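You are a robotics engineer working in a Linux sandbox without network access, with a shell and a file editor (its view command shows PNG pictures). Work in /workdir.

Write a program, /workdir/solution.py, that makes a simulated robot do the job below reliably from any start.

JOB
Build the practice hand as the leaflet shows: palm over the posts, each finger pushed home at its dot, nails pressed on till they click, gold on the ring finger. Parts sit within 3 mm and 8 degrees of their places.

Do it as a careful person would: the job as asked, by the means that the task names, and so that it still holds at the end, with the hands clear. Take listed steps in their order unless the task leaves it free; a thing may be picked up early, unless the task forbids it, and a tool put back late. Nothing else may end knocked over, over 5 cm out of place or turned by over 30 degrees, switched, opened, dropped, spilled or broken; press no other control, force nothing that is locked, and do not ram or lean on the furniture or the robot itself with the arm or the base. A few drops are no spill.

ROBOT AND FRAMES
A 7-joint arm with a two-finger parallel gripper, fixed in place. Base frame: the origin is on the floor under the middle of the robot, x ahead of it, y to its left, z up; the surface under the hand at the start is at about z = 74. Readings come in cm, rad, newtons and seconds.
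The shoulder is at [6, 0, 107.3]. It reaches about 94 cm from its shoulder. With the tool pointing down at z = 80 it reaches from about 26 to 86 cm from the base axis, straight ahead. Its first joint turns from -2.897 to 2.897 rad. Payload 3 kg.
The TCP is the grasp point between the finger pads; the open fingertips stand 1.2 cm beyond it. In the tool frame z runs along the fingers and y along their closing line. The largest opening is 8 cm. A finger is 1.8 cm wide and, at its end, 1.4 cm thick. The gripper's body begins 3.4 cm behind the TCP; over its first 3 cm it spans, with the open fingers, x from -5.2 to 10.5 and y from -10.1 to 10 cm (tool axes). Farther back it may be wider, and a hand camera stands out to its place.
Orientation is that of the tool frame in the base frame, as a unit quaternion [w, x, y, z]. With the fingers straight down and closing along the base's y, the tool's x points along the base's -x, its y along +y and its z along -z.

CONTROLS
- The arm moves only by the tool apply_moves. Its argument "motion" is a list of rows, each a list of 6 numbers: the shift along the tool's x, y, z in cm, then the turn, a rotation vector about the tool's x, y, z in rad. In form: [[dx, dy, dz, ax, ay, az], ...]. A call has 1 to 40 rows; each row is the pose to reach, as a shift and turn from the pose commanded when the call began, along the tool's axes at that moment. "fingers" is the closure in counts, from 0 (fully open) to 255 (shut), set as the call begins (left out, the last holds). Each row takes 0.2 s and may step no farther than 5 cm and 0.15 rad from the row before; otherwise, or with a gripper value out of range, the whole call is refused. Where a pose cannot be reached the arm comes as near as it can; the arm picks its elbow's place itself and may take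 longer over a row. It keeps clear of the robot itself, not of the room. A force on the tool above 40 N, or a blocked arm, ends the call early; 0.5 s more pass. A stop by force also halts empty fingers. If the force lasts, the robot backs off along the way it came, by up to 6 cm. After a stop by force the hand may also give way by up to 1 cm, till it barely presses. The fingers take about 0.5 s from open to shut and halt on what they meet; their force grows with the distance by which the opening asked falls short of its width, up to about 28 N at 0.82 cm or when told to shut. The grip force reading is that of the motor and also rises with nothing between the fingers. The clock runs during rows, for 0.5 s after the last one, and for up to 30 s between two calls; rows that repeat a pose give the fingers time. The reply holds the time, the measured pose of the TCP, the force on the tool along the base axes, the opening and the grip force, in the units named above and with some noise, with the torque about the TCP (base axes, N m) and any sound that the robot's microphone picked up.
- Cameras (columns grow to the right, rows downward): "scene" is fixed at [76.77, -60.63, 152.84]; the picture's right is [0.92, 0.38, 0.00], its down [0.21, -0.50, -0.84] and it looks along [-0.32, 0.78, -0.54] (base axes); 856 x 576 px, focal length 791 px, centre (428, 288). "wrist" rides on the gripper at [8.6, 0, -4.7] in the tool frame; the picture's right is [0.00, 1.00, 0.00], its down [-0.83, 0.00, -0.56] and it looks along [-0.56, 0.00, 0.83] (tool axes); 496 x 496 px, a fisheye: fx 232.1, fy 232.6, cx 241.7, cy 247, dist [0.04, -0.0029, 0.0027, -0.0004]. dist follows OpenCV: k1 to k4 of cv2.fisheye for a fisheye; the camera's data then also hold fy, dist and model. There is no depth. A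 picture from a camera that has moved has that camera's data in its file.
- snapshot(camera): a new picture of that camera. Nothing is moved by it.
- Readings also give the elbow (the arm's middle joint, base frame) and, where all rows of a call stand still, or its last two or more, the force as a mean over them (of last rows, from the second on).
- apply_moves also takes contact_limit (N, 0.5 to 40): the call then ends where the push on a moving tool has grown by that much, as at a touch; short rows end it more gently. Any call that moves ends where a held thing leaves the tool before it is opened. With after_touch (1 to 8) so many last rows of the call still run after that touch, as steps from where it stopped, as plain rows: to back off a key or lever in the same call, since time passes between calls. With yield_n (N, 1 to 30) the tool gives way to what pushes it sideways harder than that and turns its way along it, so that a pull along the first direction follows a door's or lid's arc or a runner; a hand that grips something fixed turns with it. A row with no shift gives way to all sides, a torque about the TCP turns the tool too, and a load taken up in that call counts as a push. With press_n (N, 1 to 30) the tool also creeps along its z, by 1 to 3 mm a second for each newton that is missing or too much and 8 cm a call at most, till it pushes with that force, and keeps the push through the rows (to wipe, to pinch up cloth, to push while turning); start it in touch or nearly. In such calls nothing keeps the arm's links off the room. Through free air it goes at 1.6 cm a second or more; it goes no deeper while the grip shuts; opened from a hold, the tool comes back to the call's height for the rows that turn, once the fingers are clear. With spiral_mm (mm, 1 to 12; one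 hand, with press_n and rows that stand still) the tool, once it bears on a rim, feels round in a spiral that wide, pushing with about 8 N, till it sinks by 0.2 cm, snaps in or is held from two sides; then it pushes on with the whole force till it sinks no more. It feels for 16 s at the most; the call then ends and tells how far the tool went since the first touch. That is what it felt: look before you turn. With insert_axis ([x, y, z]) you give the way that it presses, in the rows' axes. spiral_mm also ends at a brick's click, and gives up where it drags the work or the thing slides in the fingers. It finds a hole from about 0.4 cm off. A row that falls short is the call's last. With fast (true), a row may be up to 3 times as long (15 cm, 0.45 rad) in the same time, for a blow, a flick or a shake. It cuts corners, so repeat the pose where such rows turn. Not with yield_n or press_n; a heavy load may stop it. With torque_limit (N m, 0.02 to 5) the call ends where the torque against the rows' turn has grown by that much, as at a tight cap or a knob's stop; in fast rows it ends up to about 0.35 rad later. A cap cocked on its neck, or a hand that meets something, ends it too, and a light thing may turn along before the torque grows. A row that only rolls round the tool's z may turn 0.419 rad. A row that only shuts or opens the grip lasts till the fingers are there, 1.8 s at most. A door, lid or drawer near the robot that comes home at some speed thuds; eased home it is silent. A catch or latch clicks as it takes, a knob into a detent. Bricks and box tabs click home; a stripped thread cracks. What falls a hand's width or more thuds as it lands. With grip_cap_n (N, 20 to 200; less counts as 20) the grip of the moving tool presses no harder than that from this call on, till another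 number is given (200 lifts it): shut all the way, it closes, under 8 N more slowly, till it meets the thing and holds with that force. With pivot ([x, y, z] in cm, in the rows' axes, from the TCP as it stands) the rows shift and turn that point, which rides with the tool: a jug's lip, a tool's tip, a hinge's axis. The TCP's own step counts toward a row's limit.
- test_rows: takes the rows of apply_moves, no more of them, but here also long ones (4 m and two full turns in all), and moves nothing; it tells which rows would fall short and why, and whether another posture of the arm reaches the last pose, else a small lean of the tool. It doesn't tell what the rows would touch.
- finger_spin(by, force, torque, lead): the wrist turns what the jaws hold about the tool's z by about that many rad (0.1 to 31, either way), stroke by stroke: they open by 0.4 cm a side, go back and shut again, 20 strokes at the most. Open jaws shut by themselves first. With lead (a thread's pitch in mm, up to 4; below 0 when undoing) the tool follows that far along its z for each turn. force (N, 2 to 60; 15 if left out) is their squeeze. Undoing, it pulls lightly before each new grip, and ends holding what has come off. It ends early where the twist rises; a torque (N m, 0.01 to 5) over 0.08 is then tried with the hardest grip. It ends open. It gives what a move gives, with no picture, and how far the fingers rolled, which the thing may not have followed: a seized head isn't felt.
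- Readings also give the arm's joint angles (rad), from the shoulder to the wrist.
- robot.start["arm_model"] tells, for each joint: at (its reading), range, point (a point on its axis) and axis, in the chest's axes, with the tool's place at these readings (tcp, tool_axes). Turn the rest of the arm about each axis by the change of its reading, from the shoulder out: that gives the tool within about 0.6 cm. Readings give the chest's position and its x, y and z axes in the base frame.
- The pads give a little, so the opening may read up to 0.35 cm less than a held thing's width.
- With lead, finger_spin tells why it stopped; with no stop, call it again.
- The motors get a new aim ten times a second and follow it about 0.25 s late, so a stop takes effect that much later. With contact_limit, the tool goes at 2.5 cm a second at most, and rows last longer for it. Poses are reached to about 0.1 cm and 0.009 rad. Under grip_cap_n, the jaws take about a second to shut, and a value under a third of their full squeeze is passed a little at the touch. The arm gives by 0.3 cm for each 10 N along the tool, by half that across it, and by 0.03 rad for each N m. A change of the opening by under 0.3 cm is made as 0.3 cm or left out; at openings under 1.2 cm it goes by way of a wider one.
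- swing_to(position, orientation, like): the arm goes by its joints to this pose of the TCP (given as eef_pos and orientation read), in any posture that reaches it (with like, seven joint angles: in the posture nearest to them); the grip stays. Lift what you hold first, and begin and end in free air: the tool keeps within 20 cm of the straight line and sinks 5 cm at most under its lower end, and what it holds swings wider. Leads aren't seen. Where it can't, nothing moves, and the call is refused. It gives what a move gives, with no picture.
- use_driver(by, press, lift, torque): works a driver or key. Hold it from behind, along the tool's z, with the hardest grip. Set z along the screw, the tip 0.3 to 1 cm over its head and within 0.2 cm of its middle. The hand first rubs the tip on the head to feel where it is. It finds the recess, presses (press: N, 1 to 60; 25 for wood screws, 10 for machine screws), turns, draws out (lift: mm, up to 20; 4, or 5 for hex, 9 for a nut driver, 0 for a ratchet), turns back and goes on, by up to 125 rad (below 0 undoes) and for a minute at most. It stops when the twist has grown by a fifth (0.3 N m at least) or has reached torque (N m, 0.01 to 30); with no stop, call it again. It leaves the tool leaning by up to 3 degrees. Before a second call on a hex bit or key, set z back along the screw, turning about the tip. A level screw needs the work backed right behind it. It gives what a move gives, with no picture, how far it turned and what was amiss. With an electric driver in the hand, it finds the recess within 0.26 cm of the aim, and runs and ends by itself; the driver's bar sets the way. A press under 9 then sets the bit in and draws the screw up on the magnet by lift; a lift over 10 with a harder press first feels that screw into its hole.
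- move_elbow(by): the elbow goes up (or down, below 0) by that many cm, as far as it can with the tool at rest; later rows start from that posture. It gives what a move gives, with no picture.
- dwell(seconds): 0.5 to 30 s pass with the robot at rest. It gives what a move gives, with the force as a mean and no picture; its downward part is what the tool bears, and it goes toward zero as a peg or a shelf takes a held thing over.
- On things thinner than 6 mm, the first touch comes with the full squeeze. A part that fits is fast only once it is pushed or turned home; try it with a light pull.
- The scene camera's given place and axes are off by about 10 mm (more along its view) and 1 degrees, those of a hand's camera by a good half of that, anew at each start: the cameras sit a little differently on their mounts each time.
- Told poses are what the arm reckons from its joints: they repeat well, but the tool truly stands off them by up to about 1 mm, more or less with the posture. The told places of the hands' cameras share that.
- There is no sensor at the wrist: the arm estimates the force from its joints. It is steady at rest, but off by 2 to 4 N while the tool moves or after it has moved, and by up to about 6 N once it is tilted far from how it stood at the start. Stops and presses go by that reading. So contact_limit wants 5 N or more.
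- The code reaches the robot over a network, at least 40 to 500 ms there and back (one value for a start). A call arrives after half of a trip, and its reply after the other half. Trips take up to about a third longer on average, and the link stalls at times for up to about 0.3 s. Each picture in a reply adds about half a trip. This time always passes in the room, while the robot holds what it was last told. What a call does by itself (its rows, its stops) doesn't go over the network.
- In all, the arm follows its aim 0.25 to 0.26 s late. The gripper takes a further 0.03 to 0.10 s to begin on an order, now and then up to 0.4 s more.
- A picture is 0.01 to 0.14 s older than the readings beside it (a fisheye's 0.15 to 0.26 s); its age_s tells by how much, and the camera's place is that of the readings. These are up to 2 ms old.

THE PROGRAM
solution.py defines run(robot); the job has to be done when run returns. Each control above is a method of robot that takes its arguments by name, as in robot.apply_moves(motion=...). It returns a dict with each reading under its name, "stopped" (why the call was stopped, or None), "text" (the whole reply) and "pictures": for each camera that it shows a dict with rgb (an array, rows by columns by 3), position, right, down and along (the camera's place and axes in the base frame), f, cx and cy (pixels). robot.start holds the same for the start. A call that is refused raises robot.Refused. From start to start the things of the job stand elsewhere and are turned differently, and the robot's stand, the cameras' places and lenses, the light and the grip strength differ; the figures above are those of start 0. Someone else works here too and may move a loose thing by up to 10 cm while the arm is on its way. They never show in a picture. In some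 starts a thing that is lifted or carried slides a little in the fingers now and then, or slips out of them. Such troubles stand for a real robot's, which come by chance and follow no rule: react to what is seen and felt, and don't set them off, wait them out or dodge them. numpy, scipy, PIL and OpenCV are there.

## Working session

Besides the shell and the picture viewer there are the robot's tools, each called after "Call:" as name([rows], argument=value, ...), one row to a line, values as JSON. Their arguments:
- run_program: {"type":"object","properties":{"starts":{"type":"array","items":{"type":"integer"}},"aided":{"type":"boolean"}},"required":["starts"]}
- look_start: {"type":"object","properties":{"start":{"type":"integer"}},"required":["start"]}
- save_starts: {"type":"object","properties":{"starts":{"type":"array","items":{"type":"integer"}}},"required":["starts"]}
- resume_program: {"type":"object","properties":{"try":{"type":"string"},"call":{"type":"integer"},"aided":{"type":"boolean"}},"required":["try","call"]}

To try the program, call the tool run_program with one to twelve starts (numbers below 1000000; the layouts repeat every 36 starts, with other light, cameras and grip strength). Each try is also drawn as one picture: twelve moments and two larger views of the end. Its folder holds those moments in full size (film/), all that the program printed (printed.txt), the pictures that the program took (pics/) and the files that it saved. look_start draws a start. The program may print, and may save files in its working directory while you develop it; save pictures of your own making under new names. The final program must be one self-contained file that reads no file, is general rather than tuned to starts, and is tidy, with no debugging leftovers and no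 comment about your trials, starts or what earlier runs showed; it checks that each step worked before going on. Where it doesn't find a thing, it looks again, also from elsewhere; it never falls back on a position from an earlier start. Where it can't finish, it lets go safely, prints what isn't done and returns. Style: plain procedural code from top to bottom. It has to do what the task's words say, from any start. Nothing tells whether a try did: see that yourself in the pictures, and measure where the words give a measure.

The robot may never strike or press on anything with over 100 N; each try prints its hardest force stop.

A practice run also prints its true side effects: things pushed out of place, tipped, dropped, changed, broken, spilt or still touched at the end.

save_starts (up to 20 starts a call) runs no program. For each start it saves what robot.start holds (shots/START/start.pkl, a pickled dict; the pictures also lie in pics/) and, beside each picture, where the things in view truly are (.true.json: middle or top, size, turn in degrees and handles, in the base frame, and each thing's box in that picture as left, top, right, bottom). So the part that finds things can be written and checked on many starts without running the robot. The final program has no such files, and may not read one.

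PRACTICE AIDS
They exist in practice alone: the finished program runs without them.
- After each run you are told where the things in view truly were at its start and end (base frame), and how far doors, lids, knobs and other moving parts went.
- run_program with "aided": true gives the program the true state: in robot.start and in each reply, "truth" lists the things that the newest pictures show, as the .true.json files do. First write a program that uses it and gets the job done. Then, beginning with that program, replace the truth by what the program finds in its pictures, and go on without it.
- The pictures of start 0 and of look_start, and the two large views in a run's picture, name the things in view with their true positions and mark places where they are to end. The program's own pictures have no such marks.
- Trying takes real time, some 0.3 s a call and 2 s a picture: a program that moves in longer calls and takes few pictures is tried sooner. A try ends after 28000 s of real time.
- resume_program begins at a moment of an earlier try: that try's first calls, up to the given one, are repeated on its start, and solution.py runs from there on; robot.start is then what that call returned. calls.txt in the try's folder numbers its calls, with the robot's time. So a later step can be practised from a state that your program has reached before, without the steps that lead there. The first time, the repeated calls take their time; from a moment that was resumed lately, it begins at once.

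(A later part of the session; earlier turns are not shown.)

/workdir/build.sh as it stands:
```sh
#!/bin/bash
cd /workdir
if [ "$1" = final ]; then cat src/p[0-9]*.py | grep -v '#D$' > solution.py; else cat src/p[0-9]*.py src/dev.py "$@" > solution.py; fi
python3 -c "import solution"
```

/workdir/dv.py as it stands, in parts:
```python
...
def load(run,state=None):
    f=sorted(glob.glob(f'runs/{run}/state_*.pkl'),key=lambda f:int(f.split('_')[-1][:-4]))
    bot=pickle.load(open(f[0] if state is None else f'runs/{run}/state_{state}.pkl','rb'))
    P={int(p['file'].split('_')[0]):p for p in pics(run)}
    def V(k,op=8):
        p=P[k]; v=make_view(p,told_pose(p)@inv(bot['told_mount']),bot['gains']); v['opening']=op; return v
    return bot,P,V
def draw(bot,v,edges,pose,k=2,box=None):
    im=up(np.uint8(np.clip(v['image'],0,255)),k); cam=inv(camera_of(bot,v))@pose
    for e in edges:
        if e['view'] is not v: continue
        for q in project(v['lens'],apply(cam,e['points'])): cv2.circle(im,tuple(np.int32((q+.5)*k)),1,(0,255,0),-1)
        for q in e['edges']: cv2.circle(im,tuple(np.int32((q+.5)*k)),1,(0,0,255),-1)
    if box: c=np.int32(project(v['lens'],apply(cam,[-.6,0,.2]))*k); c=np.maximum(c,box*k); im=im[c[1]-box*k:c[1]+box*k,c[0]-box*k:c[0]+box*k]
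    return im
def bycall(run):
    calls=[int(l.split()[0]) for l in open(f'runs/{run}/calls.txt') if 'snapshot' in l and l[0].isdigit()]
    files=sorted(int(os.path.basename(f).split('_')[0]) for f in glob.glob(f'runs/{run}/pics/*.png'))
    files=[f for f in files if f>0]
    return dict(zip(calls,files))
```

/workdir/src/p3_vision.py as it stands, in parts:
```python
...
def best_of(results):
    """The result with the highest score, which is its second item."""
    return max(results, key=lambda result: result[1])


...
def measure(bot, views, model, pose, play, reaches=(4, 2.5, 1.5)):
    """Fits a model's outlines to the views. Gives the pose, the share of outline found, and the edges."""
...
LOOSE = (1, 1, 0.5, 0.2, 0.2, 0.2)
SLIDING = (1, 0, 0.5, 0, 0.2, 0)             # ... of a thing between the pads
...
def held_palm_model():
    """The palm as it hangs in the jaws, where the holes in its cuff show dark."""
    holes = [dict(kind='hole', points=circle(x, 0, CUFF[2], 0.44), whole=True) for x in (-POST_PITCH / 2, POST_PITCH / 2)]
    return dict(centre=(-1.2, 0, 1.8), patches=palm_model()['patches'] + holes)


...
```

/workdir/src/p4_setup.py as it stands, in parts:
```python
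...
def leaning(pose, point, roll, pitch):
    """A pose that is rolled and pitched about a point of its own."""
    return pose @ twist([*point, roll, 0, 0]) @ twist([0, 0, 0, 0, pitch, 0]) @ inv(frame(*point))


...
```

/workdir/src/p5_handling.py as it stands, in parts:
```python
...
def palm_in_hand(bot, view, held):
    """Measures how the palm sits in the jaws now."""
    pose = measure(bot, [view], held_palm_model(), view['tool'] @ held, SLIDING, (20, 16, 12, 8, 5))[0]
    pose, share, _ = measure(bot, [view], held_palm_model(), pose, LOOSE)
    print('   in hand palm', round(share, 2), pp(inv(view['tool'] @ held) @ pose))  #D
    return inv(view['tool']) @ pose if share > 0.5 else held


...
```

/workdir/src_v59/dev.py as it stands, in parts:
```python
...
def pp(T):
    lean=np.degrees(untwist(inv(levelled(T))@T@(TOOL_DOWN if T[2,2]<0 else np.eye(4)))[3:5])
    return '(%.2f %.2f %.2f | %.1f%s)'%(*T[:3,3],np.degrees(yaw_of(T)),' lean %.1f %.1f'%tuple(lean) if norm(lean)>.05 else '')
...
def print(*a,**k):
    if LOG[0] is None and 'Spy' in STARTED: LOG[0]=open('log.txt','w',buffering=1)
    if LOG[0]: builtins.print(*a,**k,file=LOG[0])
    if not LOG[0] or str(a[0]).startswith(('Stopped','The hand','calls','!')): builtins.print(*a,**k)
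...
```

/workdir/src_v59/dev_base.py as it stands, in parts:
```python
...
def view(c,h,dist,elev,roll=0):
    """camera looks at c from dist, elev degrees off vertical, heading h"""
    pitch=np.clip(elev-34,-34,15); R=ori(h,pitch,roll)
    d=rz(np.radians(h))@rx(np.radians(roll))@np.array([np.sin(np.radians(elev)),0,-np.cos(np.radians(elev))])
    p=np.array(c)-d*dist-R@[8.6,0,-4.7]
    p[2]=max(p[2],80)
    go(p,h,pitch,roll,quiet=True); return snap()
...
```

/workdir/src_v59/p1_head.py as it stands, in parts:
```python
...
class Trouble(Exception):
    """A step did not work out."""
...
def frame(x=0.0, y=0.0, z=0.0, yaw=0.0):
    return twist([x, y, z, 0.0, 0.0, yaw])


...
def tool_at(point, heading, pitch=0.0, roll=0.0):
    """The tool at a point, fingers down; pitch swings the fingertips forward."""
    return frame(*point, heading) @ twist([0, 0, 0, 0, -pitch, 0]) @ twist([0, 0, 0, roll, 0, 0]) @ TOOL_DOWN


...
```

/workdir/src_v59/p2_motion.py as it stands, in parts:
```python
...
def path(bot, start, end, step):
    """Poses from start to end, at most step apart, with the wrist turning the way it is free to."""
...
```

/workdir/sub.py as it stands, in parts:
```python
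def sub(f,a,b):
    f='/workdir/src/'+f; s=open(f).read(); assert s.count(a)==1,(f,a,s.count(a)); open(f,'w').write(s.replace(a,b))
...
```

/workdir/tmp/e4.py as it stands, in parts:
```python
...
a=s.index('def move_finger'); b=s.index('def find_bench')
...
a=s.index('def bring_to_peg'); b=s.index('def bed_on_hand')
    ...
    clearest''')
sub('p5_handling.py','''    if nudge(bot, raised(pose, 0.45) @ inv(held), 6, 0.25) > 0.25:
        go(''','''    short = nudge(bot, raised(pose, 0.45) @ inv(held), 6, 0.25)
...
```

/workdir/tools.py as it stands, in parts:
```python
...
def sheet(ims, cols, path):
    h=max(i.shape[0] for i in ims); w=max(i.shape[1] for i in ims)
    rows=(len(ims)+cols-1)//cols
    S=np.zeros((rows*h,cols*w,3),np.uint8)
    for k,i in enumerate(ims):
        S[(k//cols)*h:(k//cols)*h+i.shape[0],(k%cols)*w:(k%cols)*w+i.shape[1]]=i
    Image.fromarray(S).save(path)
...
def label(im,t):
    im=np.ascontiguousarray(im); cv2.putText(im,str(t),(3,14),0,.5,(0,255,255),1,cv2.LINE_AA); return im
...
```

Call:
run_program(starts=[0,3,12,22,2,27,11,29])

```text
start 0: the program ran to its end; ended at 225 s after 119 calls; force stops 0; side effects: none; picture: runs/061_start0/film.png
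truly, at the start (base frame, cm): practice stand middle [35.7, 43.9, 76.2], turned -52.0 degrees; practice palm middle [51.4, 21.8, 75.9], turned 162.0 degrees; practice ring finger middle [11.5, 71.2, 75.4], turned -40.0 degrees; practice thumb middle [14.8, 68.1, 75.4], turned -47.0 degrees; practice middle finger middle [17.9, 65.3, 75.4], turned -43.0 degrees; practice little finger middle [20.9, 62.5, 75.4], turned -38.0 degrees; practice index finger middle [24.3, 59.4, 75.4], turned -45.0 degrees; practice nail middle [56.8, 10.0, 76.0], turned -32.0 degrees; practice nail middle [58.7, 13.1, 76.0], turned -32.0 degrees; practice nail middle [60.6, 16.1, 76.0], turned -32.0 degrees; practice nail middle [62.5, 19.2, 76.0], turned -32.0 degrees; practice nail middle [64.5, 22.2, 76.0], turned -32.0 degrees; palm board middle [54.8, 20.4, 75.0], turned -32.0 degrees; finger board middle [17.9, 65.3, 74.3], turned -43.0 degrees
truly, at the end (base frame, cm): practice stand middle [35.7, 43.9, 76.2], turned -52.0 degrees; practice palm middle [38.4, 45.9, 76.7], turned -52.0 degrees; practice ring finger middle [11.5, 71.2, 75.4], turned -40.0 degrees; practice thumb middle [14.8, 68.1, 75.4], turned -47.0 degrees; practice middle finger middle [17.9, 65.3, 75.4], turned -43.0 degrees; practice little finger middle [20.9, 62.5, 75.4], turned -38.0 degrees; practice index finger middle [24.3, 59.4, 75.4], turned -45.0 degrees; practice nail middle [56.8, 10.0, 76.0], turned -32.0 degrees; practice nail middle [58.7, 13.1, 76.0], turned -32.0 degrees; practice nail middle [60.6, 16.1, 76.0], turned -32.0 degrees; practice nail middle [62.5, 19.2, 76.0], turned -32.0 degrees; practice nail middle [64.5, 22.2, 76.0], turned -32.0 degrees; practice hand leaflet middle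 [53.2, 67.6, 87.3], turned -37.0 degrees; finger board middle [17.9, 65.3, 74.3], turned -43.0 degrees; palm board middle [54.8, 20.4, 75.0], turned -32.0 degrees
calls 119 pics 40 sim 225.3 real 245

start 3: the program ran to its end; ended at 270 s after 144 calls; force stops 0; side effects: none; picture: runs/061_start3/film.png
truly, at the start (base frame, cm): practice stand middle [51.3, 44.2, 76.2], turned -45.0 degrees; practice palm middle [66.5, 25.2, 75.9], turned -176.0 degrees; practice ring finger middle [27.5, 73.7, 75.4], turned -44.0 degrees; practice thumb middle [30.7, 70.4, 75.4], turned -51.0 degrees; practice middle finger middle [33.6, 67.3, 75.4], turned -47.0 degrees; practice little finger middle [36.4, 64.3, 75.4], turned -42.0 degrees; practice index finger middle [39.4, 58.8, 75.4], turned 27.0 degrees; practice nail middle [68.4, 11.7, 76.0], turned -52.0 degrees; practice nail middle [71.2, 13.9, 76.0], turned -52.0 degrees; practice nail middle [74.0, 16.1, 76.0], turned -52.0 degrees; practice nail middle [76.8, 18.3, 76.0], turned -52.0 degrees; practice nail middle [79.7, 20.6, 76.0], turned -52.0 degrees; palm board middle [70.0, 22.1, 75.0], turned -52.0 degrees
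truly, at the end (base frame, cm): practice stand middle [51.3, 44.2, 76.2], turned -45.0 degrees; practice palm middle [53.7, 46.6, 76.7], turned -45.0 degrees; practice ring finger middle [27.5, 73.7, 75.4], turned -44.0 degrees; practice thumb middle [30.7, 70.4, 75.4], turned -51.0 degrees; practice middle finger middle [33.6, 67.3, 75.4], turned -47.0 degrees; practice little finger middle [36.4, 64.3, 75.4], turned -42.0 degrees; practice index finger middle [39.4, 58.8, 75.4], turned 27.0 degrees; practice nail middle [68.4, 11.7, 76.0], turned -52.0 degrees; practice nail middle [71.2, 13.9, 76.0], turned -52.0 degrees; practice nail middle [74.0, 16.1, 76.0], turned -52.0 degrees; practice nail middle [76.8, 18.3, 76.0], turned -52.0 degrees; practice nail middle [79.7, 20.6, 76.0], turned -52.0 degrees; practice hand leaflet middle [66.8, 68.6, 87.3], turned -50.0 degrees; palm board middle [70.0, 22.1, 75.0], turned -52.0 degrees; finger board middle [33.5, 67.3, 74.3], turned -47.0 degrees
calls 144 pics 53 sim 269.8 real 295

start 12: the program ran to its end; ended at 183 s after 98 calls; force stops 0; side effects: none; picture: runs/061_start12/film.png
truly, at the start (base frame, cm): practice stand middle [46.3, 44.5, 76.2], turned -46.0 degrees; practice palm middle [67.0, 29.3, 75.9], turned -39.0 degrees; practice ring finger middle [24.1, 78.5, 75.4], turned -46.0 degrees; practice thumb middle [27.1, 75.0, 75.4], turned -53.0 degrees; practice middle finger middle [29.9, 71.9, 75.4], turned -49.0 degrees; practice little finger middle [32.6, 68.8, 75.4], turned -44.0 degrees; practice index finger middle [35.3, 62.8, 75.4], turned 98.0 degrees; practice nail middle [69.9, 17.1, 76.0], turned -39.0 degrees; practice nail middle [72.2, 19.9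, 76.0], turned -39.0 degrees; practice nail middle [74.4, 22.7, 76.0], turned -39.0 degrees; practice nail middle [76.7, 25.5, 76.0], turned -39.0 degrees; practice nail middle [78.9, 28.3, 76.0], turned -39.0 degrees; finger board middle [29.9, 71.9, 74.3], turned -49.0 degrees
truly, at the end (base frame, cm): practice stand middle [46.3, 44.5, 76.2], turned -46.0 degrees; practice palm middle [48.7, 46.8, 76.7], turned -46.0 degrees; practice ring finger middle [24.1, 78.5, 75.4], turned -46.0 degrees; practice thumb middle [27.1, 75.0, 75.4], turned -53.0 degrees; practice middle finger middle [29.9, 71.9, 75.4], turned -49.0 degrees; practice little finger middle [32.6, 68.8, 75.4], turned -44.0 degrees; practice index finger middle [35.3, 62.8, 75.4], turned 98.0 degrees; practice nail middle [69.9, 17.1, 76.0], turned -39.0 degrees; practice nail middle [72.2, 19.9, 76.0], turned -39.0 degrees; practice nail middle [74.4, 22.7, 76.0], turned -39.0 degrees; practice nail middle [76.7, 25.5, 76.0], turned -39.0 degrees; practice nail middle [78.9, 28.3, 76.0], turned -39.0 degrees; practice hand leaflet middle [66.5, 64.7, 87.3], turned -47.0 degrees; palm board middle [69.1, 27.6, 75.0], turned -39.0 degrees; finger board middle [29.9, 71.9, 74.3], turned -49.0 degrees
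calls 98 pics 34 sim 182.8 real 201

start 22: the program ran to its end; ended at 265 s after 119 calls; force stops 0; side effects: none; picture: runs/061_start22/film.png
truly, at the start (base frame, cm): practice stand middle [37.8, 44.6, 76.2], turned -46.0 degrees; practice palm middle [58.1, 29.6, 75.9], turned -51.0 degrees; practice ring finger middle [10.1, 70.9, 75.4], turned -25.0 degrees; practice thumb middle [14.2, 68.8, 75.4], turned -32.0 degrees; practice middle finger middle [17.9, 66.9, 75.4], turned -28.0 degrees; practice little finger middle [21.5, 64.9, 75.4], turned -23.0 degrees; practice index finger middle [26.6, 60.9, 75.4], turned 164.0 degrees; practice nail middle [58.4, 17.0, 76.0], turned -51.0 degrees; practice nail middle [61.1, 19.3, 76.0], turned -51.0 degrees; practice nail middle [63.9, 21.6, 76.0], turned -51.0 degrees; practice nail middle [66.7, 23.8, 76.0], turned -51.0 degrees; practice nail middle [69.5, 26.1, 76.0], turned -51.0 degrees; palm board middle [59.8, 27.5, 75.0], turned -51.0 degrees
truly, at the end (base frame, cm): practice stand middle [37.8, 44.6, 76.2], turned -46.0 degrees; practice palm middle [40.3, 46.9, 76.7], turned -46.0 degrees; practice ring finger middle [10.1, 70.9, 75.4], turned -25.0 degrees; practice thumb middle [14.2, 68.8, 75.4], turned -32.0 degrees; practice middle finger middle [17.9, 66.9, 75.4], turned -28.0 degrees; practice little finger middle [21.5, 64.9, 75.4], turned -23.0 degrees; practice index finger middle [26.6, 60.9, 75.4], turned 164.0 degrees; practice nail middle [58.4, 17.0, 76.0], turned -51.0 degrees; practice nail middle [61.1, 19.3, 76.0], turned -51.0 degrees; practice nail middle [63.9, 21.6, 76.0], turned -51.0 degrees; practice nail middle [66.7, 23.8, 76.0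], turned -51.0 degrees; practice nail middle [69.5, 26.1, 76.0], turned -51.0 degrees; practice hand leaflet middle [58.9, 68.4, 87.3], turned -47.0 degrees; palm board middle [59.8, 27.5, 75.0], turned -51.0 degrees; finger board middle [17.8, 66.8, 74.3], turned -28.0 degrees
calls 119 pics 40 sim 264.4 real 276

start 2: the program ran to its end; ended at 237 s after 124 calls; force stops 0; side effects: none; picture: runs/061_start2/film.png
truly, at the start (base frame, cm): practice stand middle [76.2, -0.7, 76.2], turned -92.0 degrees; practice palm middle [80.4, -26.1, 75.9], turned -106.0 degrees; practice ring finger middle [76.4, 36.6, 75.4], turned -89.0 degrees; practice thumb middle [76.3, 32.1, 75.4], turned -96.0 degrees; practice middle finger middle [76.2, 27.9, 75.4], turned -92.0 degrees; practice little finger middle [76.1, 23.8, 75.4], turned -87.0 degrees; practice index finger middle [73.9, 19.9, 75.4], turned -98.0 degrees; practice nail middle [70.2, -33.5, 76.0], turned -106.0 degrees; practice nail middle [73.6, -34.5, 76.0], turned -106.0 degrees; practice nail middle [77.1, -35.5, 76.0], turned -106.0 degrees; practice nail middle [80.6, -36.5, 76.0], turned -106.0 degrees; practice nail middle [84.0, -37.5, 76.0], turned -106.0 degrees
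truly, at the end (base frame, cm): practice stand middle [76.2, -0.7, 76.2], turned -92.0 degrees; practice palm middle [79.5, -0.8, 76.7], turned -92.0 degrees; practice ring finger middle [76.4, 36.6, 75.4], turned -89.0 degrees; practice thumb middle [76.3, 32.1, 75.4], turned -96.0 degrees; practice middle finger middle [76.2, 27.9, 75.4], turned -92.0 degrees; practice little finger middle [76.1, 23.8, 75.4], turned -87.0 degrees; practice index finger middle [73.9, 19.9, 75.4], turned -98.0 degrees; practice nail middle [70.2, -33.5, 76.0], turned -106.0 degrees; practice nail middle [73.6, -34.5, 76.0], turned -106.0 degrees; practice nail middle [77.1, -35.5, 76.0], turned -106.0 degrees; practice nail middle [80.6, -36.5, 76.0], turned -106.0 degrees; practice nail middle [84.0, -37.5, 76.0], turned -106.0 degrees; practice hand leaflet middle [105.3, -1.0, 87.3], turned -90.0 degrees; palm board middle [79.6, -28.8, 75.0], turned -106.0 degrees; finger board middle [76.2, 27.9, 74.3], turned -92.0 degrees
calls 124 pics 42 sim 236.4 real 253

start 27: the program ran to its end; ended at 310 s after 169 calls; force stops 4, the hardest at 57 N; side effects: none; picture: runs/061_start27/film.png
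truly, at the start (base frame, cm): practice stand middle [54.5, 5.0, 76.2], turned -90.0 degrees; practice palm middle [62.9, -25.5, 75.9], turned 87.0 degrees; practice ring finger middle [57.8, 41.3, 75.4], turned -74.0 degrees; practice thumb middle [58.8, 36.9, 75.4], turned -81.0 degrees; practice middle finger middle [59.8, 32.8, 75.4], turned -77.0 degrees; practice little finger middle [60.7, 28.8, 75.4], turned -72.0 degrees; practice index finger middle [61.7, 24.3, 75.4], turned -79.0 degrees; practice nail middle [50.4, -34.5, 76.0], turned -89.0 degrees; practice nail middle [54.0, -34.4, 76.0], turned -89.0 degrees; practice nail middle [57.6, -34.3, 76.0], turned -89.0 degrees; practice nail middle [61.2, -34.2, 76.0], turned -89.0 degrees; practice nail middle [64.8, -34.2, 76.0], turned -89.0 degrees; finger board middle [59.7, 32.8, 74.3], turned -77.0 degrees; practice hand leaflet middle [82.9, 13.3, 87.3], turned -93.0 degrees
truly, at the end (base frame, cm): practice stand middle [55.0, 5.1, 76.2], turned -90.0 degrees; practice palm middle [58.3, 5.0, 76.7], turned -90.0 degrees; practice ring finger middle [57.8, 41.3, 75.4], turned -74.0 degrees; practice thumb middle [58.8, 36.9, 75.4], turned -81.0 degrees; practice middle finger middle [59.8, 32.8, 75.4], turned -77.0 degrees; practice little finger middle [60.7, 28.8, 75.4], turned -72.0 degrees; practice index finger middle [61.7, 24.3, 75.4], turned -79.0 degrees; practice nail middle [50.4, -34.5, 76.0], turned -89.0 degrees; practice nail middle [54.0, -34.4, 76.0], turned -89.0 degrees; practice nail middle [57.6, -34.3, 76.0], turned -89.0 degrees; practice nail middle [61.2, -34.2, 76.0], turned -89.0 degrees; practice nail middle [64.8, -34.2, 76.0], turned -89.0 degrees; practice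 hand leaflet middle [82.9, 13.3, 87.3], turned -93.0 degrees; finger board middle [59.7, 32.8, 74.3], turned -77.0 degrees; palm board middle [58.0, -27.1, 75.0], turned -89.0 degrees
calls 169 pics 55 sim 310.1 real 334

start 11: the program ran to its end; ended at 273 s after 120 calls; force stops 0; side effects: none; picture: runs/061_start11/film.png
truly, at the start (base frame, cm): practice stand middle [44.2, 51.3, 76.2], turned -45.0 degrees; practice palm middle [62.0, 35.1, 75.9], turned 148.0 degrees; practice ring finger middle [21.6, 82.2, 75.4], turned -44.0 degrees; practice thumb middle [24.7, 78.8, 75.4], turned -51.0 degrees; practice middle finger middle [27.5, 75.8, 75.4], turned -47.0 degrees; practice little finger middle [30.3, 72.8, 75.4], turned -42.0 degrees; practice index finger middle [34.8, 66.0, 75.3], turned -21.0 degrees; practice nail middle [62.6, 21.4, 76.0], turned -53.0 degrees; practice nail middle [65.4, 23.5, 76.0], turned -53.0 degrees; practice nail middle [68.3, 25.7, 76.0], turned -53.0 degrees; practice nail middle [71.1, 27.9, 76.0], turned -53.0 degrees; practice nail middle [74.0, 30.1, 76.0], turned -53.0 degrees; finger board middle [27.5, 75.8, 74.3], turned -47.0 degrees; practice hand leaflet middle [58.4, 72.5, 87.3], turned -46.0 degrees
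truly, at the end (base frame, cm): practice stand middle [44.2, 51.3, 76.2], turned -45.0 degrees; practice palm middle [46.7, 53.6, 76.7], turned -45.0 degrees; practice ring finger middle [21.6, 82.2, 75.4], turned -44.0 degrees; practice thumb middle [24.7, 78.8, 75.4], turned -51.0 degrees; practice middle finger middle [27.5, 75.8, 75.4], turned -47.0 degrees; practice little finger middle [30.3, 72.8, 75.4], turned -42.0 degrees; practice index finger middle [34.8, 66.0, 75.3], turned -21.0 degrees; practice nail middle [62.6, 21.4, 76.0], turned -53.0 degrees; practice nail middle [65.4, 23.5, 76.0], turned -53.0 degrees; practice nail middle [68.3, 25.7, 76.0], turned -53.0 degrees; practice nail middle [71.1, 27.9, 76.0], turned -53.0 degrees; practice nail middle [74.0, 30.1, 76.0], turned -53.0 degrees; practice hand leaflet middle [58.4, 72.5, 87.3], turned -46.0 degrees; palm board middle [64.3, 31.8, 75.0], turned -53.0 degrees; finger board middle [27.5, 75.8, 74.3], turned -47.0 degrees
calls 120 pics 40 sim 271.8 real 282

start 29: the program ran to its end; ended at 219 s after 120 calls; force stops 0; side effects: none; picture: runs/061_start29/film.png
truly, at the start (base frame, cm): practice stand middle [58.0, 48.9, 76.2], turned -38.0 degrees; practice palm middle [76.2, 31.9, 75.9], turned -49.0 degrees; practice ring finger middle [30.1, 75.4, 75.4], turned -54.0 degrees; practice thumb middle [32.6, 71.5, 75.4], turned -61.0 degrees; practice middle finger middle [34.9, 68.0, 75.4], turned -57.0 degrees; practice little finger middle [37.1, 64.5, 75.4], turned -52.0 degrees; practice index finger middle [39.6, 60.7, 75.4], turned -59.0 degrees; practice nail middle [76.9, 19.3, 76.0], turned -49.0 degrees; practice nail middle [79.6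, 21.7, 76.0], turned -49.0 degrees; practice nail middle [82.3, 24.0, 76.0], turned -49.0 degrees; practice nail middle [85.0, 26.4, 76.0], turned -49.0 degrees; practice nail middle [87.8, 28.8, 76.0], turned -49.0 degrees
truly, at the end (base frame, cm): practice stand middle [58.0, 48.9, 76.2], turned -38.0 degrees; practice palm middle [60.1, 51.5, 76.7], turned -38.0 degrees; practice ring finger middle [30.1, 75.4, 75.4], turned -54.0 degrees; practice thumb middle [32.6, 71.5, 75.4], turned -61.0 degrees; practice middle finger middle [34.9, 68.0, 75.4], turned -57.0 degrees; practice little finger middle [37.1, 64.5, 75.4], turned -52.0 degrees; practice index finger middle [39.6, 60.7, 75.4], turned -59.0 degrees; practice nail middle [76.9, 19.3, 76.0], turned -49.0 degrees; practice nail middle [79.6, 21.7, 76.0], turned -49.0 degrees; practice nail middle [82.3, 24.0, 76.0], turned -49.0 degrees; practice nail middle [85.0, 26.4, 76.0], turned -49.0 degrees; practice nail middle [87.8, 28.8, 76.0], turned -49.0 degrees; practice hand leaflet middle [80.5, 66.6, 87.3], turned -47.0 degrees; palm board middle [78.0, 29.8, 75.0], turned -49.0 degrees; finger board middle [34.8, 68.0, 74.3], turned -57.0 degrees
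calls 120 pics 40 sim 218.8 real 241
```

```bash
cd /workdir && grep -v -E "calib|elbow|lifted|refit|inspect palm|loose fit|stand by" runs/061_start27/log.txt | awk '/=====/{f=1} f' | cut -c1-170; for s in 0 3 12 22 2 11 29; do echo $s; grep -E "Trying|inspected palm.*lean|gripped" runs/061_start$s/log.txt | grep -v purpose | cut -c1-100; done
```

```text
===== the palm 26 53.8
   inspected palm  (58.04 -26.55 74.53 | 177.1) 
posts 0.71 0.92 (62.54 6.21 75.30 | 0.2) 
   plan palm cost 5.3 own 5.3 turn 0 slide 0.0 (-1.20 0.00 2.30 | 180.0 lean 0.0 3.0) [True, False]
   confirm palm 0.93 (0.02 -0.02 0.00 | -0.1)
   gripped palm 5.17 (-0.03 -0.04 0.03 | -0.1 lean -0.0 0.2)
===== dropped palm 44 (6.57 -11.90 0.00 | -66.3)
Trying again: dropped on purpose
   inspected palm  (60.54 -9.95 75.26 | -82.8) 
posts 0.85 0.7 (62.57 6.23 75.30 | 0.3) 
   plan palm cost 0.0 own 0.0 turn 0 slide 0.0 (-1.20 0.00 2.30 | -0.0) [True, False]
   confirm palm 0.95 (0.04 -0.05 0.00 | 0.2)
   gripped palm 5.17 (-0.00 -0.10 0.00 | 0.3 lean -0.1 0.1)
      #62 {} [61.05, 0.83, 81.79] F [0.4, -0.6, -0.9] w 0.0 row 8: the held thing left the tool; the 
Trying again: the arm did not get where it was sent (stopped in row 8: the held thing left the tool; the commanded pose is now the measured one)
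   inspected palm  (61.67 -3.45 75.30 | -48.0) 
posts 0.87 0.73 (62.57 6.22 75.30 | 0.5) 
   plan palm cost 0.3 own 0.3 turn 0 slide 0.0 (-1.20 0.00 2.30 | -0.0 lean 0.0 -3.0) [True, False]
   confirm palm 0.94 (0.03 -0.03 0.00 | 0.0)
   gripped palm 5.17 (-0.03 -0.04 -0.01 | 0.3 lean -0.1 -0.1)
===== dropped palm 82 (8.05 0.02 0.00 | -5.4)
Trying again: dropped on purpose
   inspected palm  (62.20 2.21 75.26 | -19.7) 
   plan palm cost 0.0 own 0.0 turn 0 slide 0.0 (-1.20 0.00 2.30 | -0.0) [True]
   confirm palm 0.96 (0.02 -0.01 0.00 | 0.0)
   gripped palm 5.17 (0.01 0.03 -0.01 | -0.0 lean -0.3 0.3)
      #95 {'contact_limit': 5} [52.34, 6.18, 77.55] F [-3.0, -2.2, 2.7] w 5.17 row 11: changed by as much as was asked; 
   set down palm (-0.02 0.06 -0.06 | 0.2 lean 0.1 0.2)
   inspected palm  (53.53 6.21 75.26 | 0.8) 
posts 0.78 0.86 (62.53 6.21 75.30 | 0.5) 
   plan palm cost 0.0 own 0.0 turn 0 slide 0.0 (-1.20 0.00 2.30 | -0.0) [True, False]
   confirm palm 0.95 (0.00 -0.01 0.00 | -0.0)
   gripped palm 5.17 (0.01 0.05 -0.02 | -0.0 lean 0.1 0.1)
   in hand palm 0.17 (0.47 0.11 -0.93 | -0.8 lean 1.7 4.4)
      #116 {'contact_limit': 8} [61.26, 6.23, 81.56] F [0.7, 0.3, 1.8] w 5.13 row 1: passed its limit at 45 N (the rea 
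   in hand palm 0.16 (0.22 0.16 -0.75 | -0.6 lean 2.4 4.9)
      #120 {'contact_limit': 8} [61.38, 6.23, 81.51] F [-2.4, -0.1, 3.9] w 5.13 row 1: passed its limit at 57 N (the rea 
   in hand palm 0.16 (0.27 -0.13 -0.75 | -3.5 lean -1.7 4.2)
      #123 {} [61.41, 6.27, 81.8] F [-0.6, -1.6, -0.1] w 5.13 row 2: passed its limit at 40 N (the rea 
      #124 {'contact_limit': 5} [61.4, 6.26, 81.77] F [-1.5, 0.8, -2.4] w 5.13 row 3: passed its limit at 40 N (the rea 
Trying again: the arm did not get where it was sent (stopped in row 2: the force on the tool passed its limit at 40 N (the readings are from after the stop); the commande
   inspected palm  (60.18 6.24 78.20 | 0.9 lean 0.8 -15.6) 
   plan palm cost 0.0 own 0.0 turn 0 slide 0.0 (-1.20 0.00 2.30 | -0.0) [True]
   confirm palm 0.71 (0.01 -0.01 0.00 | -0.0)
   gripped palm 5.17 (0.02 -0.05 -0.02 | -0.1 lean -0.2 -0.0)
      #138 {'contact_limit': 5} [52.26, 6.15, 77.57] F [-1.5, -3.9, -0.4] w 5.17 row 9: changed by as much as was asked;  
      #139 {'contact_limit': 5} [52.26, 6.04, 77.54] F [-0.5, -2.0, 0.6] w 5.17 row 4: changed by as much as was asked;  
   set down palm (-0.04 -0.09 -0.08 | -0.1 lean -0.1 -0.1)
   inspected palm  (53.46 6.10 75.25 | 0.2) 
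posts 0.7 0.83 (63.07 6.19 75.30 | 0.1) 
   plan palm cost 0.0 own 0.0 turn 0 slide 0.0 (-1.20 0.00 2.30 | -0.0) [True, False]
   confirm palm 0.95 (0.03 -0.02 0.00 | 0.0)
   gripped palm 5.17 (0.03 0.03 0.04 | -0.2 lean -0.3 0.2)
   in hand palm 0.85 (-0.03 0.02 -0.01 | 0.1 lean 0.1 -0.2)
      #162 {'contact_limit': 5} [61.88, 6.25, 77.53] F [-1.7, -1.7, 2.0] w 5.17 row 10: changed by as much as was asked; 
      #163 {'contact_limit': 5} [61.87, 6.24, 77.53] F [1.4, -2.4, 2.0] w 5.17 row 3: changed by as much as was asked;  
   set down palm (-0.02 0.08 -0.05 | 0.2 lean 0.4 0.3)
   inspected palm  (63.05 6.24 75.27 | 0.1) 
calls 169 pics 55 sim 310.1 real 334
0
   gripped palm 5.18 (0.04 0.02 -0.07 | 0.3 lean -0.2 -0.0)
   gripped palm 5.18 (0.02 0.04 0.04 | 0.2 lean 0.1 -0.2)
   gripped palm 5.18 (0.07 -0.02 -0.03 | 0.3 lean -0.2 -0.0)
   gripped palm 5.18 (0.03 -0.03 -0.02 | 0.1 lean 0.2 0.2)
   gripped palm 5.18 (-0.03 -0.05 0.02 | -0.1 lean 0.1 0.0)
3
   gripped palm 5.17 (0.01 0.04 0.00 | 0.1 lean -0.1 0.1)
   gripped palm 5.17 (-0.04 -0.02 0.03 | 0.1 lean -0.3 0.0)
   gripped palm 5.17 (0.02 0.01 0.00 | -0.1 lean -0.1 0.2)
   inspected palm  (57.44 48.21 77.97 | 35.8 lean 17.1 -9.8) 
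   gripped palm 5.17 (-0.01 0.02 0.04 | 0.3 lean 0.1 -0.1)
   gripped palm 5.17 (0.01 0.01 0.00 | -0.2)
12
   gripped palm 5.18 (-0.01 0.04 -0.00 | 0.3)
   gripped palm 5.18 (0.00 -0.00 0.02 | 0.2 lean 0.1 -0.2)
   gripped palm 5.18 (-0.01 0.01 0.01 | 0.2)
   gripped palm 5.18 (0.00 -0.04 0.06 | -0.0 lean -0.3 0.0)
22
   gripped palm 5.18 (-0.02 -0.04 -0.02 | 0.2 lean 0.0 -0.1)
   gripped palm 5.18 (0.02 -0.03 -0.04 | -0.4 lean 0.1 0.0)
   gripped palm 5.18 (0.03 0.03 0.05 | -0.2 lean -0.1 -0.0)
   gripped palm 5.18 (-0.02 0.04 0.07 | -0.2 lean 0.0 0.3)
   gripped palm 5.18 (0.02 -0.05 -0.03 | 0.0 lean 0.1 0.0)
2
   gripped palm 5.17 (-0.05 0.04 -0.04 | 0.1 lean -0.2 -0.0)
   gripped palm 5.17 (0.04 -0.01 0.00 | -0.2 lean -0.1 0.1)
   gripped palm 5.17 (0.02 -0.03 -0.03 | 0.3 lean 0.0 -0.3)
   gripped palm 5.17 (-0.00 0.00 -0.00 | -0.2 lean 0.1 -0.0)
   gripped palm 5.17 (-0.02 -0.03 0.04 | 0.3 lean 0.1 -0.2)
11
   gripped palm 5.17 (0.03 0.00 0.01 | -0.2 lean 0.1 -0.1)
   inspected palm  (57.70 36.93 74.85 | -79.7 lean -2.1 2.7) 
   gripped palm 5.17 (0.00 -0.00 0.01 | 0.1 lean 0.1 -0.1)
   gripped palm 5.19 (0.09 -0.00 0.02 | 0.3 lean -0.1 -0.0)
   gripped palm 5.19 (-0.02 0.02 -0.01 | -0.4 lean -0.1 0.3)
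   gripped palm 5.19 (0.03 0.02 -0.01 | -0.0 lean -0.0 0.1)
29
   gripped palm 5.18 (-0.04 0.01 -0.00 | -0.2 lean -0.2 -0.0)
   gripped palm 5.18 (-0.01 -0.01 -0.03 | -0.5 lean -0.0 0.2)
   inspected palm  (63.75 53.89 77.93 | 51.3 lean 17.1 -9.8) 
   gripped palm 5.18 (0.02 -0.02 0.07 | 0.1 lean 0.1 0.1)
   gripped palm 5.18 (0.05 0.01 -0.00 | 0.0 lean -0.1 0.2)
   gripped palm 5.18 (0.00 -0.01 0.04 | -0.1 lean -0.1 0.0)
```

```bash
cd /workdir && cat > tmp/t6.py <<'E'
import sys; sys.path.insert(0,'.')
from dv import *
run='061_start27'; bot,P,V=load(run,82); b=bycall(run); print({k:b[k] for k in b if 108<k<165})
ks=[b[k] for k in b if 113<=k<=123]+[b[k] for k in b if 156<=k<=160]
ims=[]; model=held_palm_model()
for k in ks:
    v=V(k,5.15); held=inv(tool_at((-1.2,0,2.3),0)); t=time.time(); fits=[]
    for x,z,pitch in [(x,z,p) for x in(0,-.8,.8) for z in (0,-.8) for p in (0,-.2)]:
        pose=measure(bot,[v],model,leaning(v['tool']@held@frame(x,0,z),(-1.2,0,2.3),0,pitch),SLIDING,(20,16,12,8,5))[0]
        pose,share,edges=measure(bot,[v],model,pose,LOOSE); fits.append((pose,share,edges))
    pose,share,edges=best_of(fits); print(k,np.round([f[1] for f in fits],2),pp(inv(v['tool']@held)@pose),time.time()-t)
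    ims.append(label(draw(bot,v,edges,pose,1)[50:450,48:448].copy(),str(k)))
sheet(ims,3,'tmp/a.png')
E
python3 tmp/t6.py
```

```text
{109: 135, 114: 141, 118: 145, 122: 149, 128: 156, 130: 158, 132: 160, 143: 173, 145: 175, 147: 177, 149: 180, 151: 182, 153: 184, 158: 190}
141 [0.17 0.17 0.16 0.11 0.16 0.07 0.15 0.17 0.2  0.19 0.14 0.16] (0.64 0.16 -1.05 | 0.7 lean 2.1 4.2) 0.9865081310272217
145 [0.17 0.13 0.17 0.15 0.13 0.16 0.1  0.15 0.16 0.12 0.15 0.16] (0.26 0.13 -0.77 | -0.5 lean 1.8 4.5) 1.0108294486999512
149 [0.17 0.13 0.15 0.16 0.13 0.17 0.15 0.14 0.16 0.12 0.16 0.16] (0.26 0.21 -0.65 | 1.2 lean 2.2 2.4) 1.0388541221618652
190 [0.85 0.85 0.85 0.85 0.37 0.85 0.25 0.85 0.85 0.85 0.85 0.85] (0.00 0.02 0.03 | 0.1 lean 0.2 -0.2) 1.0976192951202393
```

View /workdir/tmp/a.png

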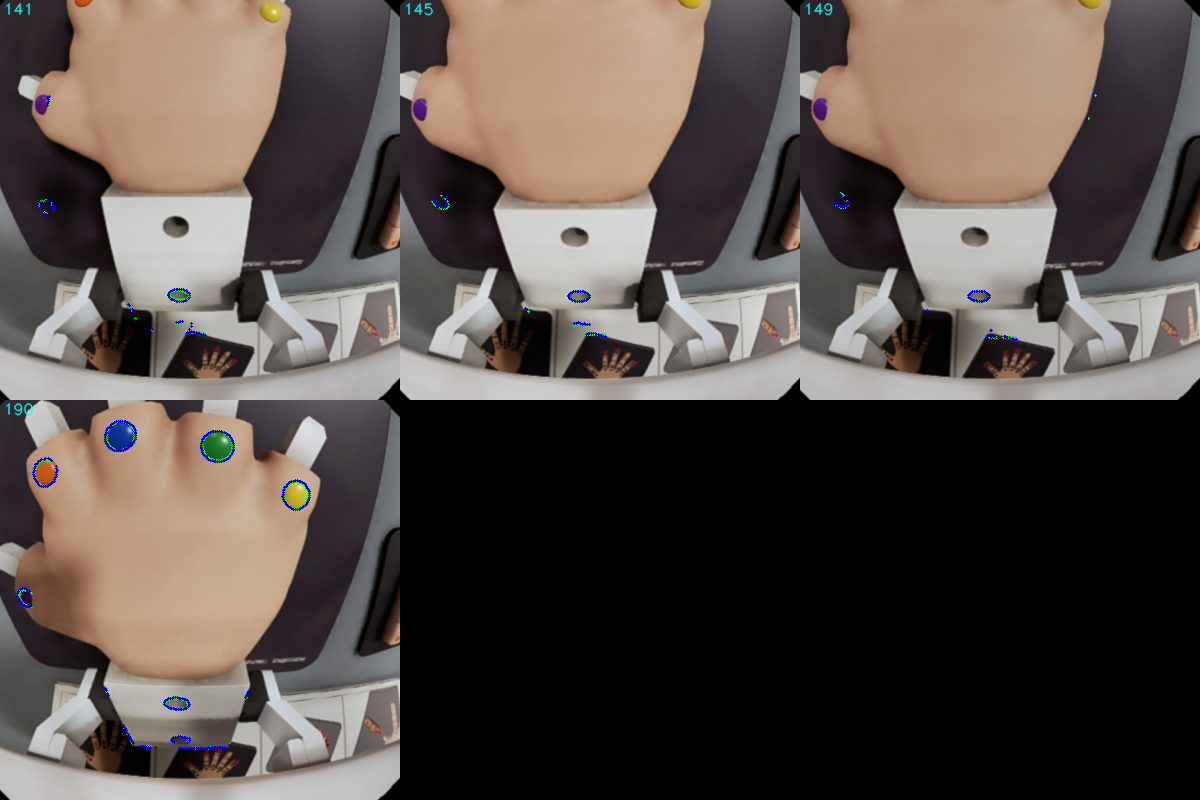

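```bash
cd /workdir && sed -n '108,128p' runs/061_start27/calls.txt | cut -c1-260; grep -h "in hand palm" runs/05[2-9]*/log.txt runs/06*/log.txt | awk '{print $4, $5,$6,$7,$11,$12}' | sort | head -30
```

```text
108 210.6 s apply_moves
109 210.7 s snapshot
110 211.8 s apply_moves
111 215.1 s apply_moves
112 216.3 s apply_moves
113 219.5 s apply_moves
114 219.6 s snapshot
115 220.9 s apply_moves
116 221.6 s apply_moves
117 222.7 s apply_moves
118 222.8 s snapshot
119 224.6 s apply_moves
120 225.4 s apply_moves
121 226.4 s apply_moves
122 226.4 s snapshot
123 227.5 s apply_moves
124 228.8 s apply_moves
125 230.0 s apply_moves
126 231.0 s apply_moves
127 234.0 s apply_moves
128 234.1 s snapshot
0.16 (0.22 0.16 -0.75 2.4 4.9)
0.16 (0.27 -0.13 -0.75 -1.7 4.2)
0.17 (0.47 0.11 -0.93 1.7 4.4)
0.73 (0.02 0.02 -0.02 0.6 0.1)
0.73 (0.04 0.03 -0.04 0.3 -0.2)
0.76 (-0.01 -0.01 -0.04 0.6 -0.0)
0.76 (-0.03 0.06 0.01 0.5 -0.1)
0.77 (0.03 0.02 -0.04 0.4 -0.2)
0.77 (0.05 0.00 0.04 0.4 -0.3)
0.78 (0.01 -0.00 -0.03 0.8 0.1)
0.8 (0.01 0.03 0.00 0.4 -0.2)
0.8 (0.04 0.01 0.01 0.2 -0.1)
0.8 (0.10 0.01 -0.02 0.4 -2.2)
0.81 (-0.02 0.00 0.02 0.3 -0.0)
0.81 (0.02 -0.02 -0.04 0.4 -0.1)
0.83 (-0.02 0.02 -0.02 0.7 0.0)
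0.83 (-0.04 -0.00 0.01 0.7 0.2)
0.85 (-0.03 0.02 -0.01 0.1 -0.2)
0.87 (-0.00 0.02 -0.03 0.4 0.0)
```

```bash
cd /workdir && PYTHONPATH=. python3 - <<'E'
from sub import *
sub('p5_handling.py',"""    return inv(view['tool']) @ pose if share > 0.5 else held
""","""    if share < 0.4:
        raise Trouble('the palm has shifted too far in the jaws')
    return inv(view['tool']) @ pose
""")
E
./build.sh; python3 -c "import solution"; rm -rf src_v61; cp -r src src_v61; cat short.sh brief.sh
```

```text
#!/bin/bash
grep -v -e elbow -e refit -e 'loose fit' -e ' inspect ' -e 'inspected palm' -e calib -e '   hand' -e '   finger' -e 'was asked' -e confirm -e ' sink ' -e ' rolled' runs/$1/log.txt | awk '/feel/{last=$0; next} {if(last){print last; last=""} print}' | awk "/${2:-dropped}/{p=1} p" | cut -c1-${3:-110}
#!/bin/bash
for d in "$@"; do echo "## $d"; grep "=====\|Trying\|UPSET\|limit at\|thud\|TRUE\|Stopped\|left the tool" runs/$d/log.txt | grep -v "last check" | sed 's/===== the /= /' | cut -c1-150; done
```

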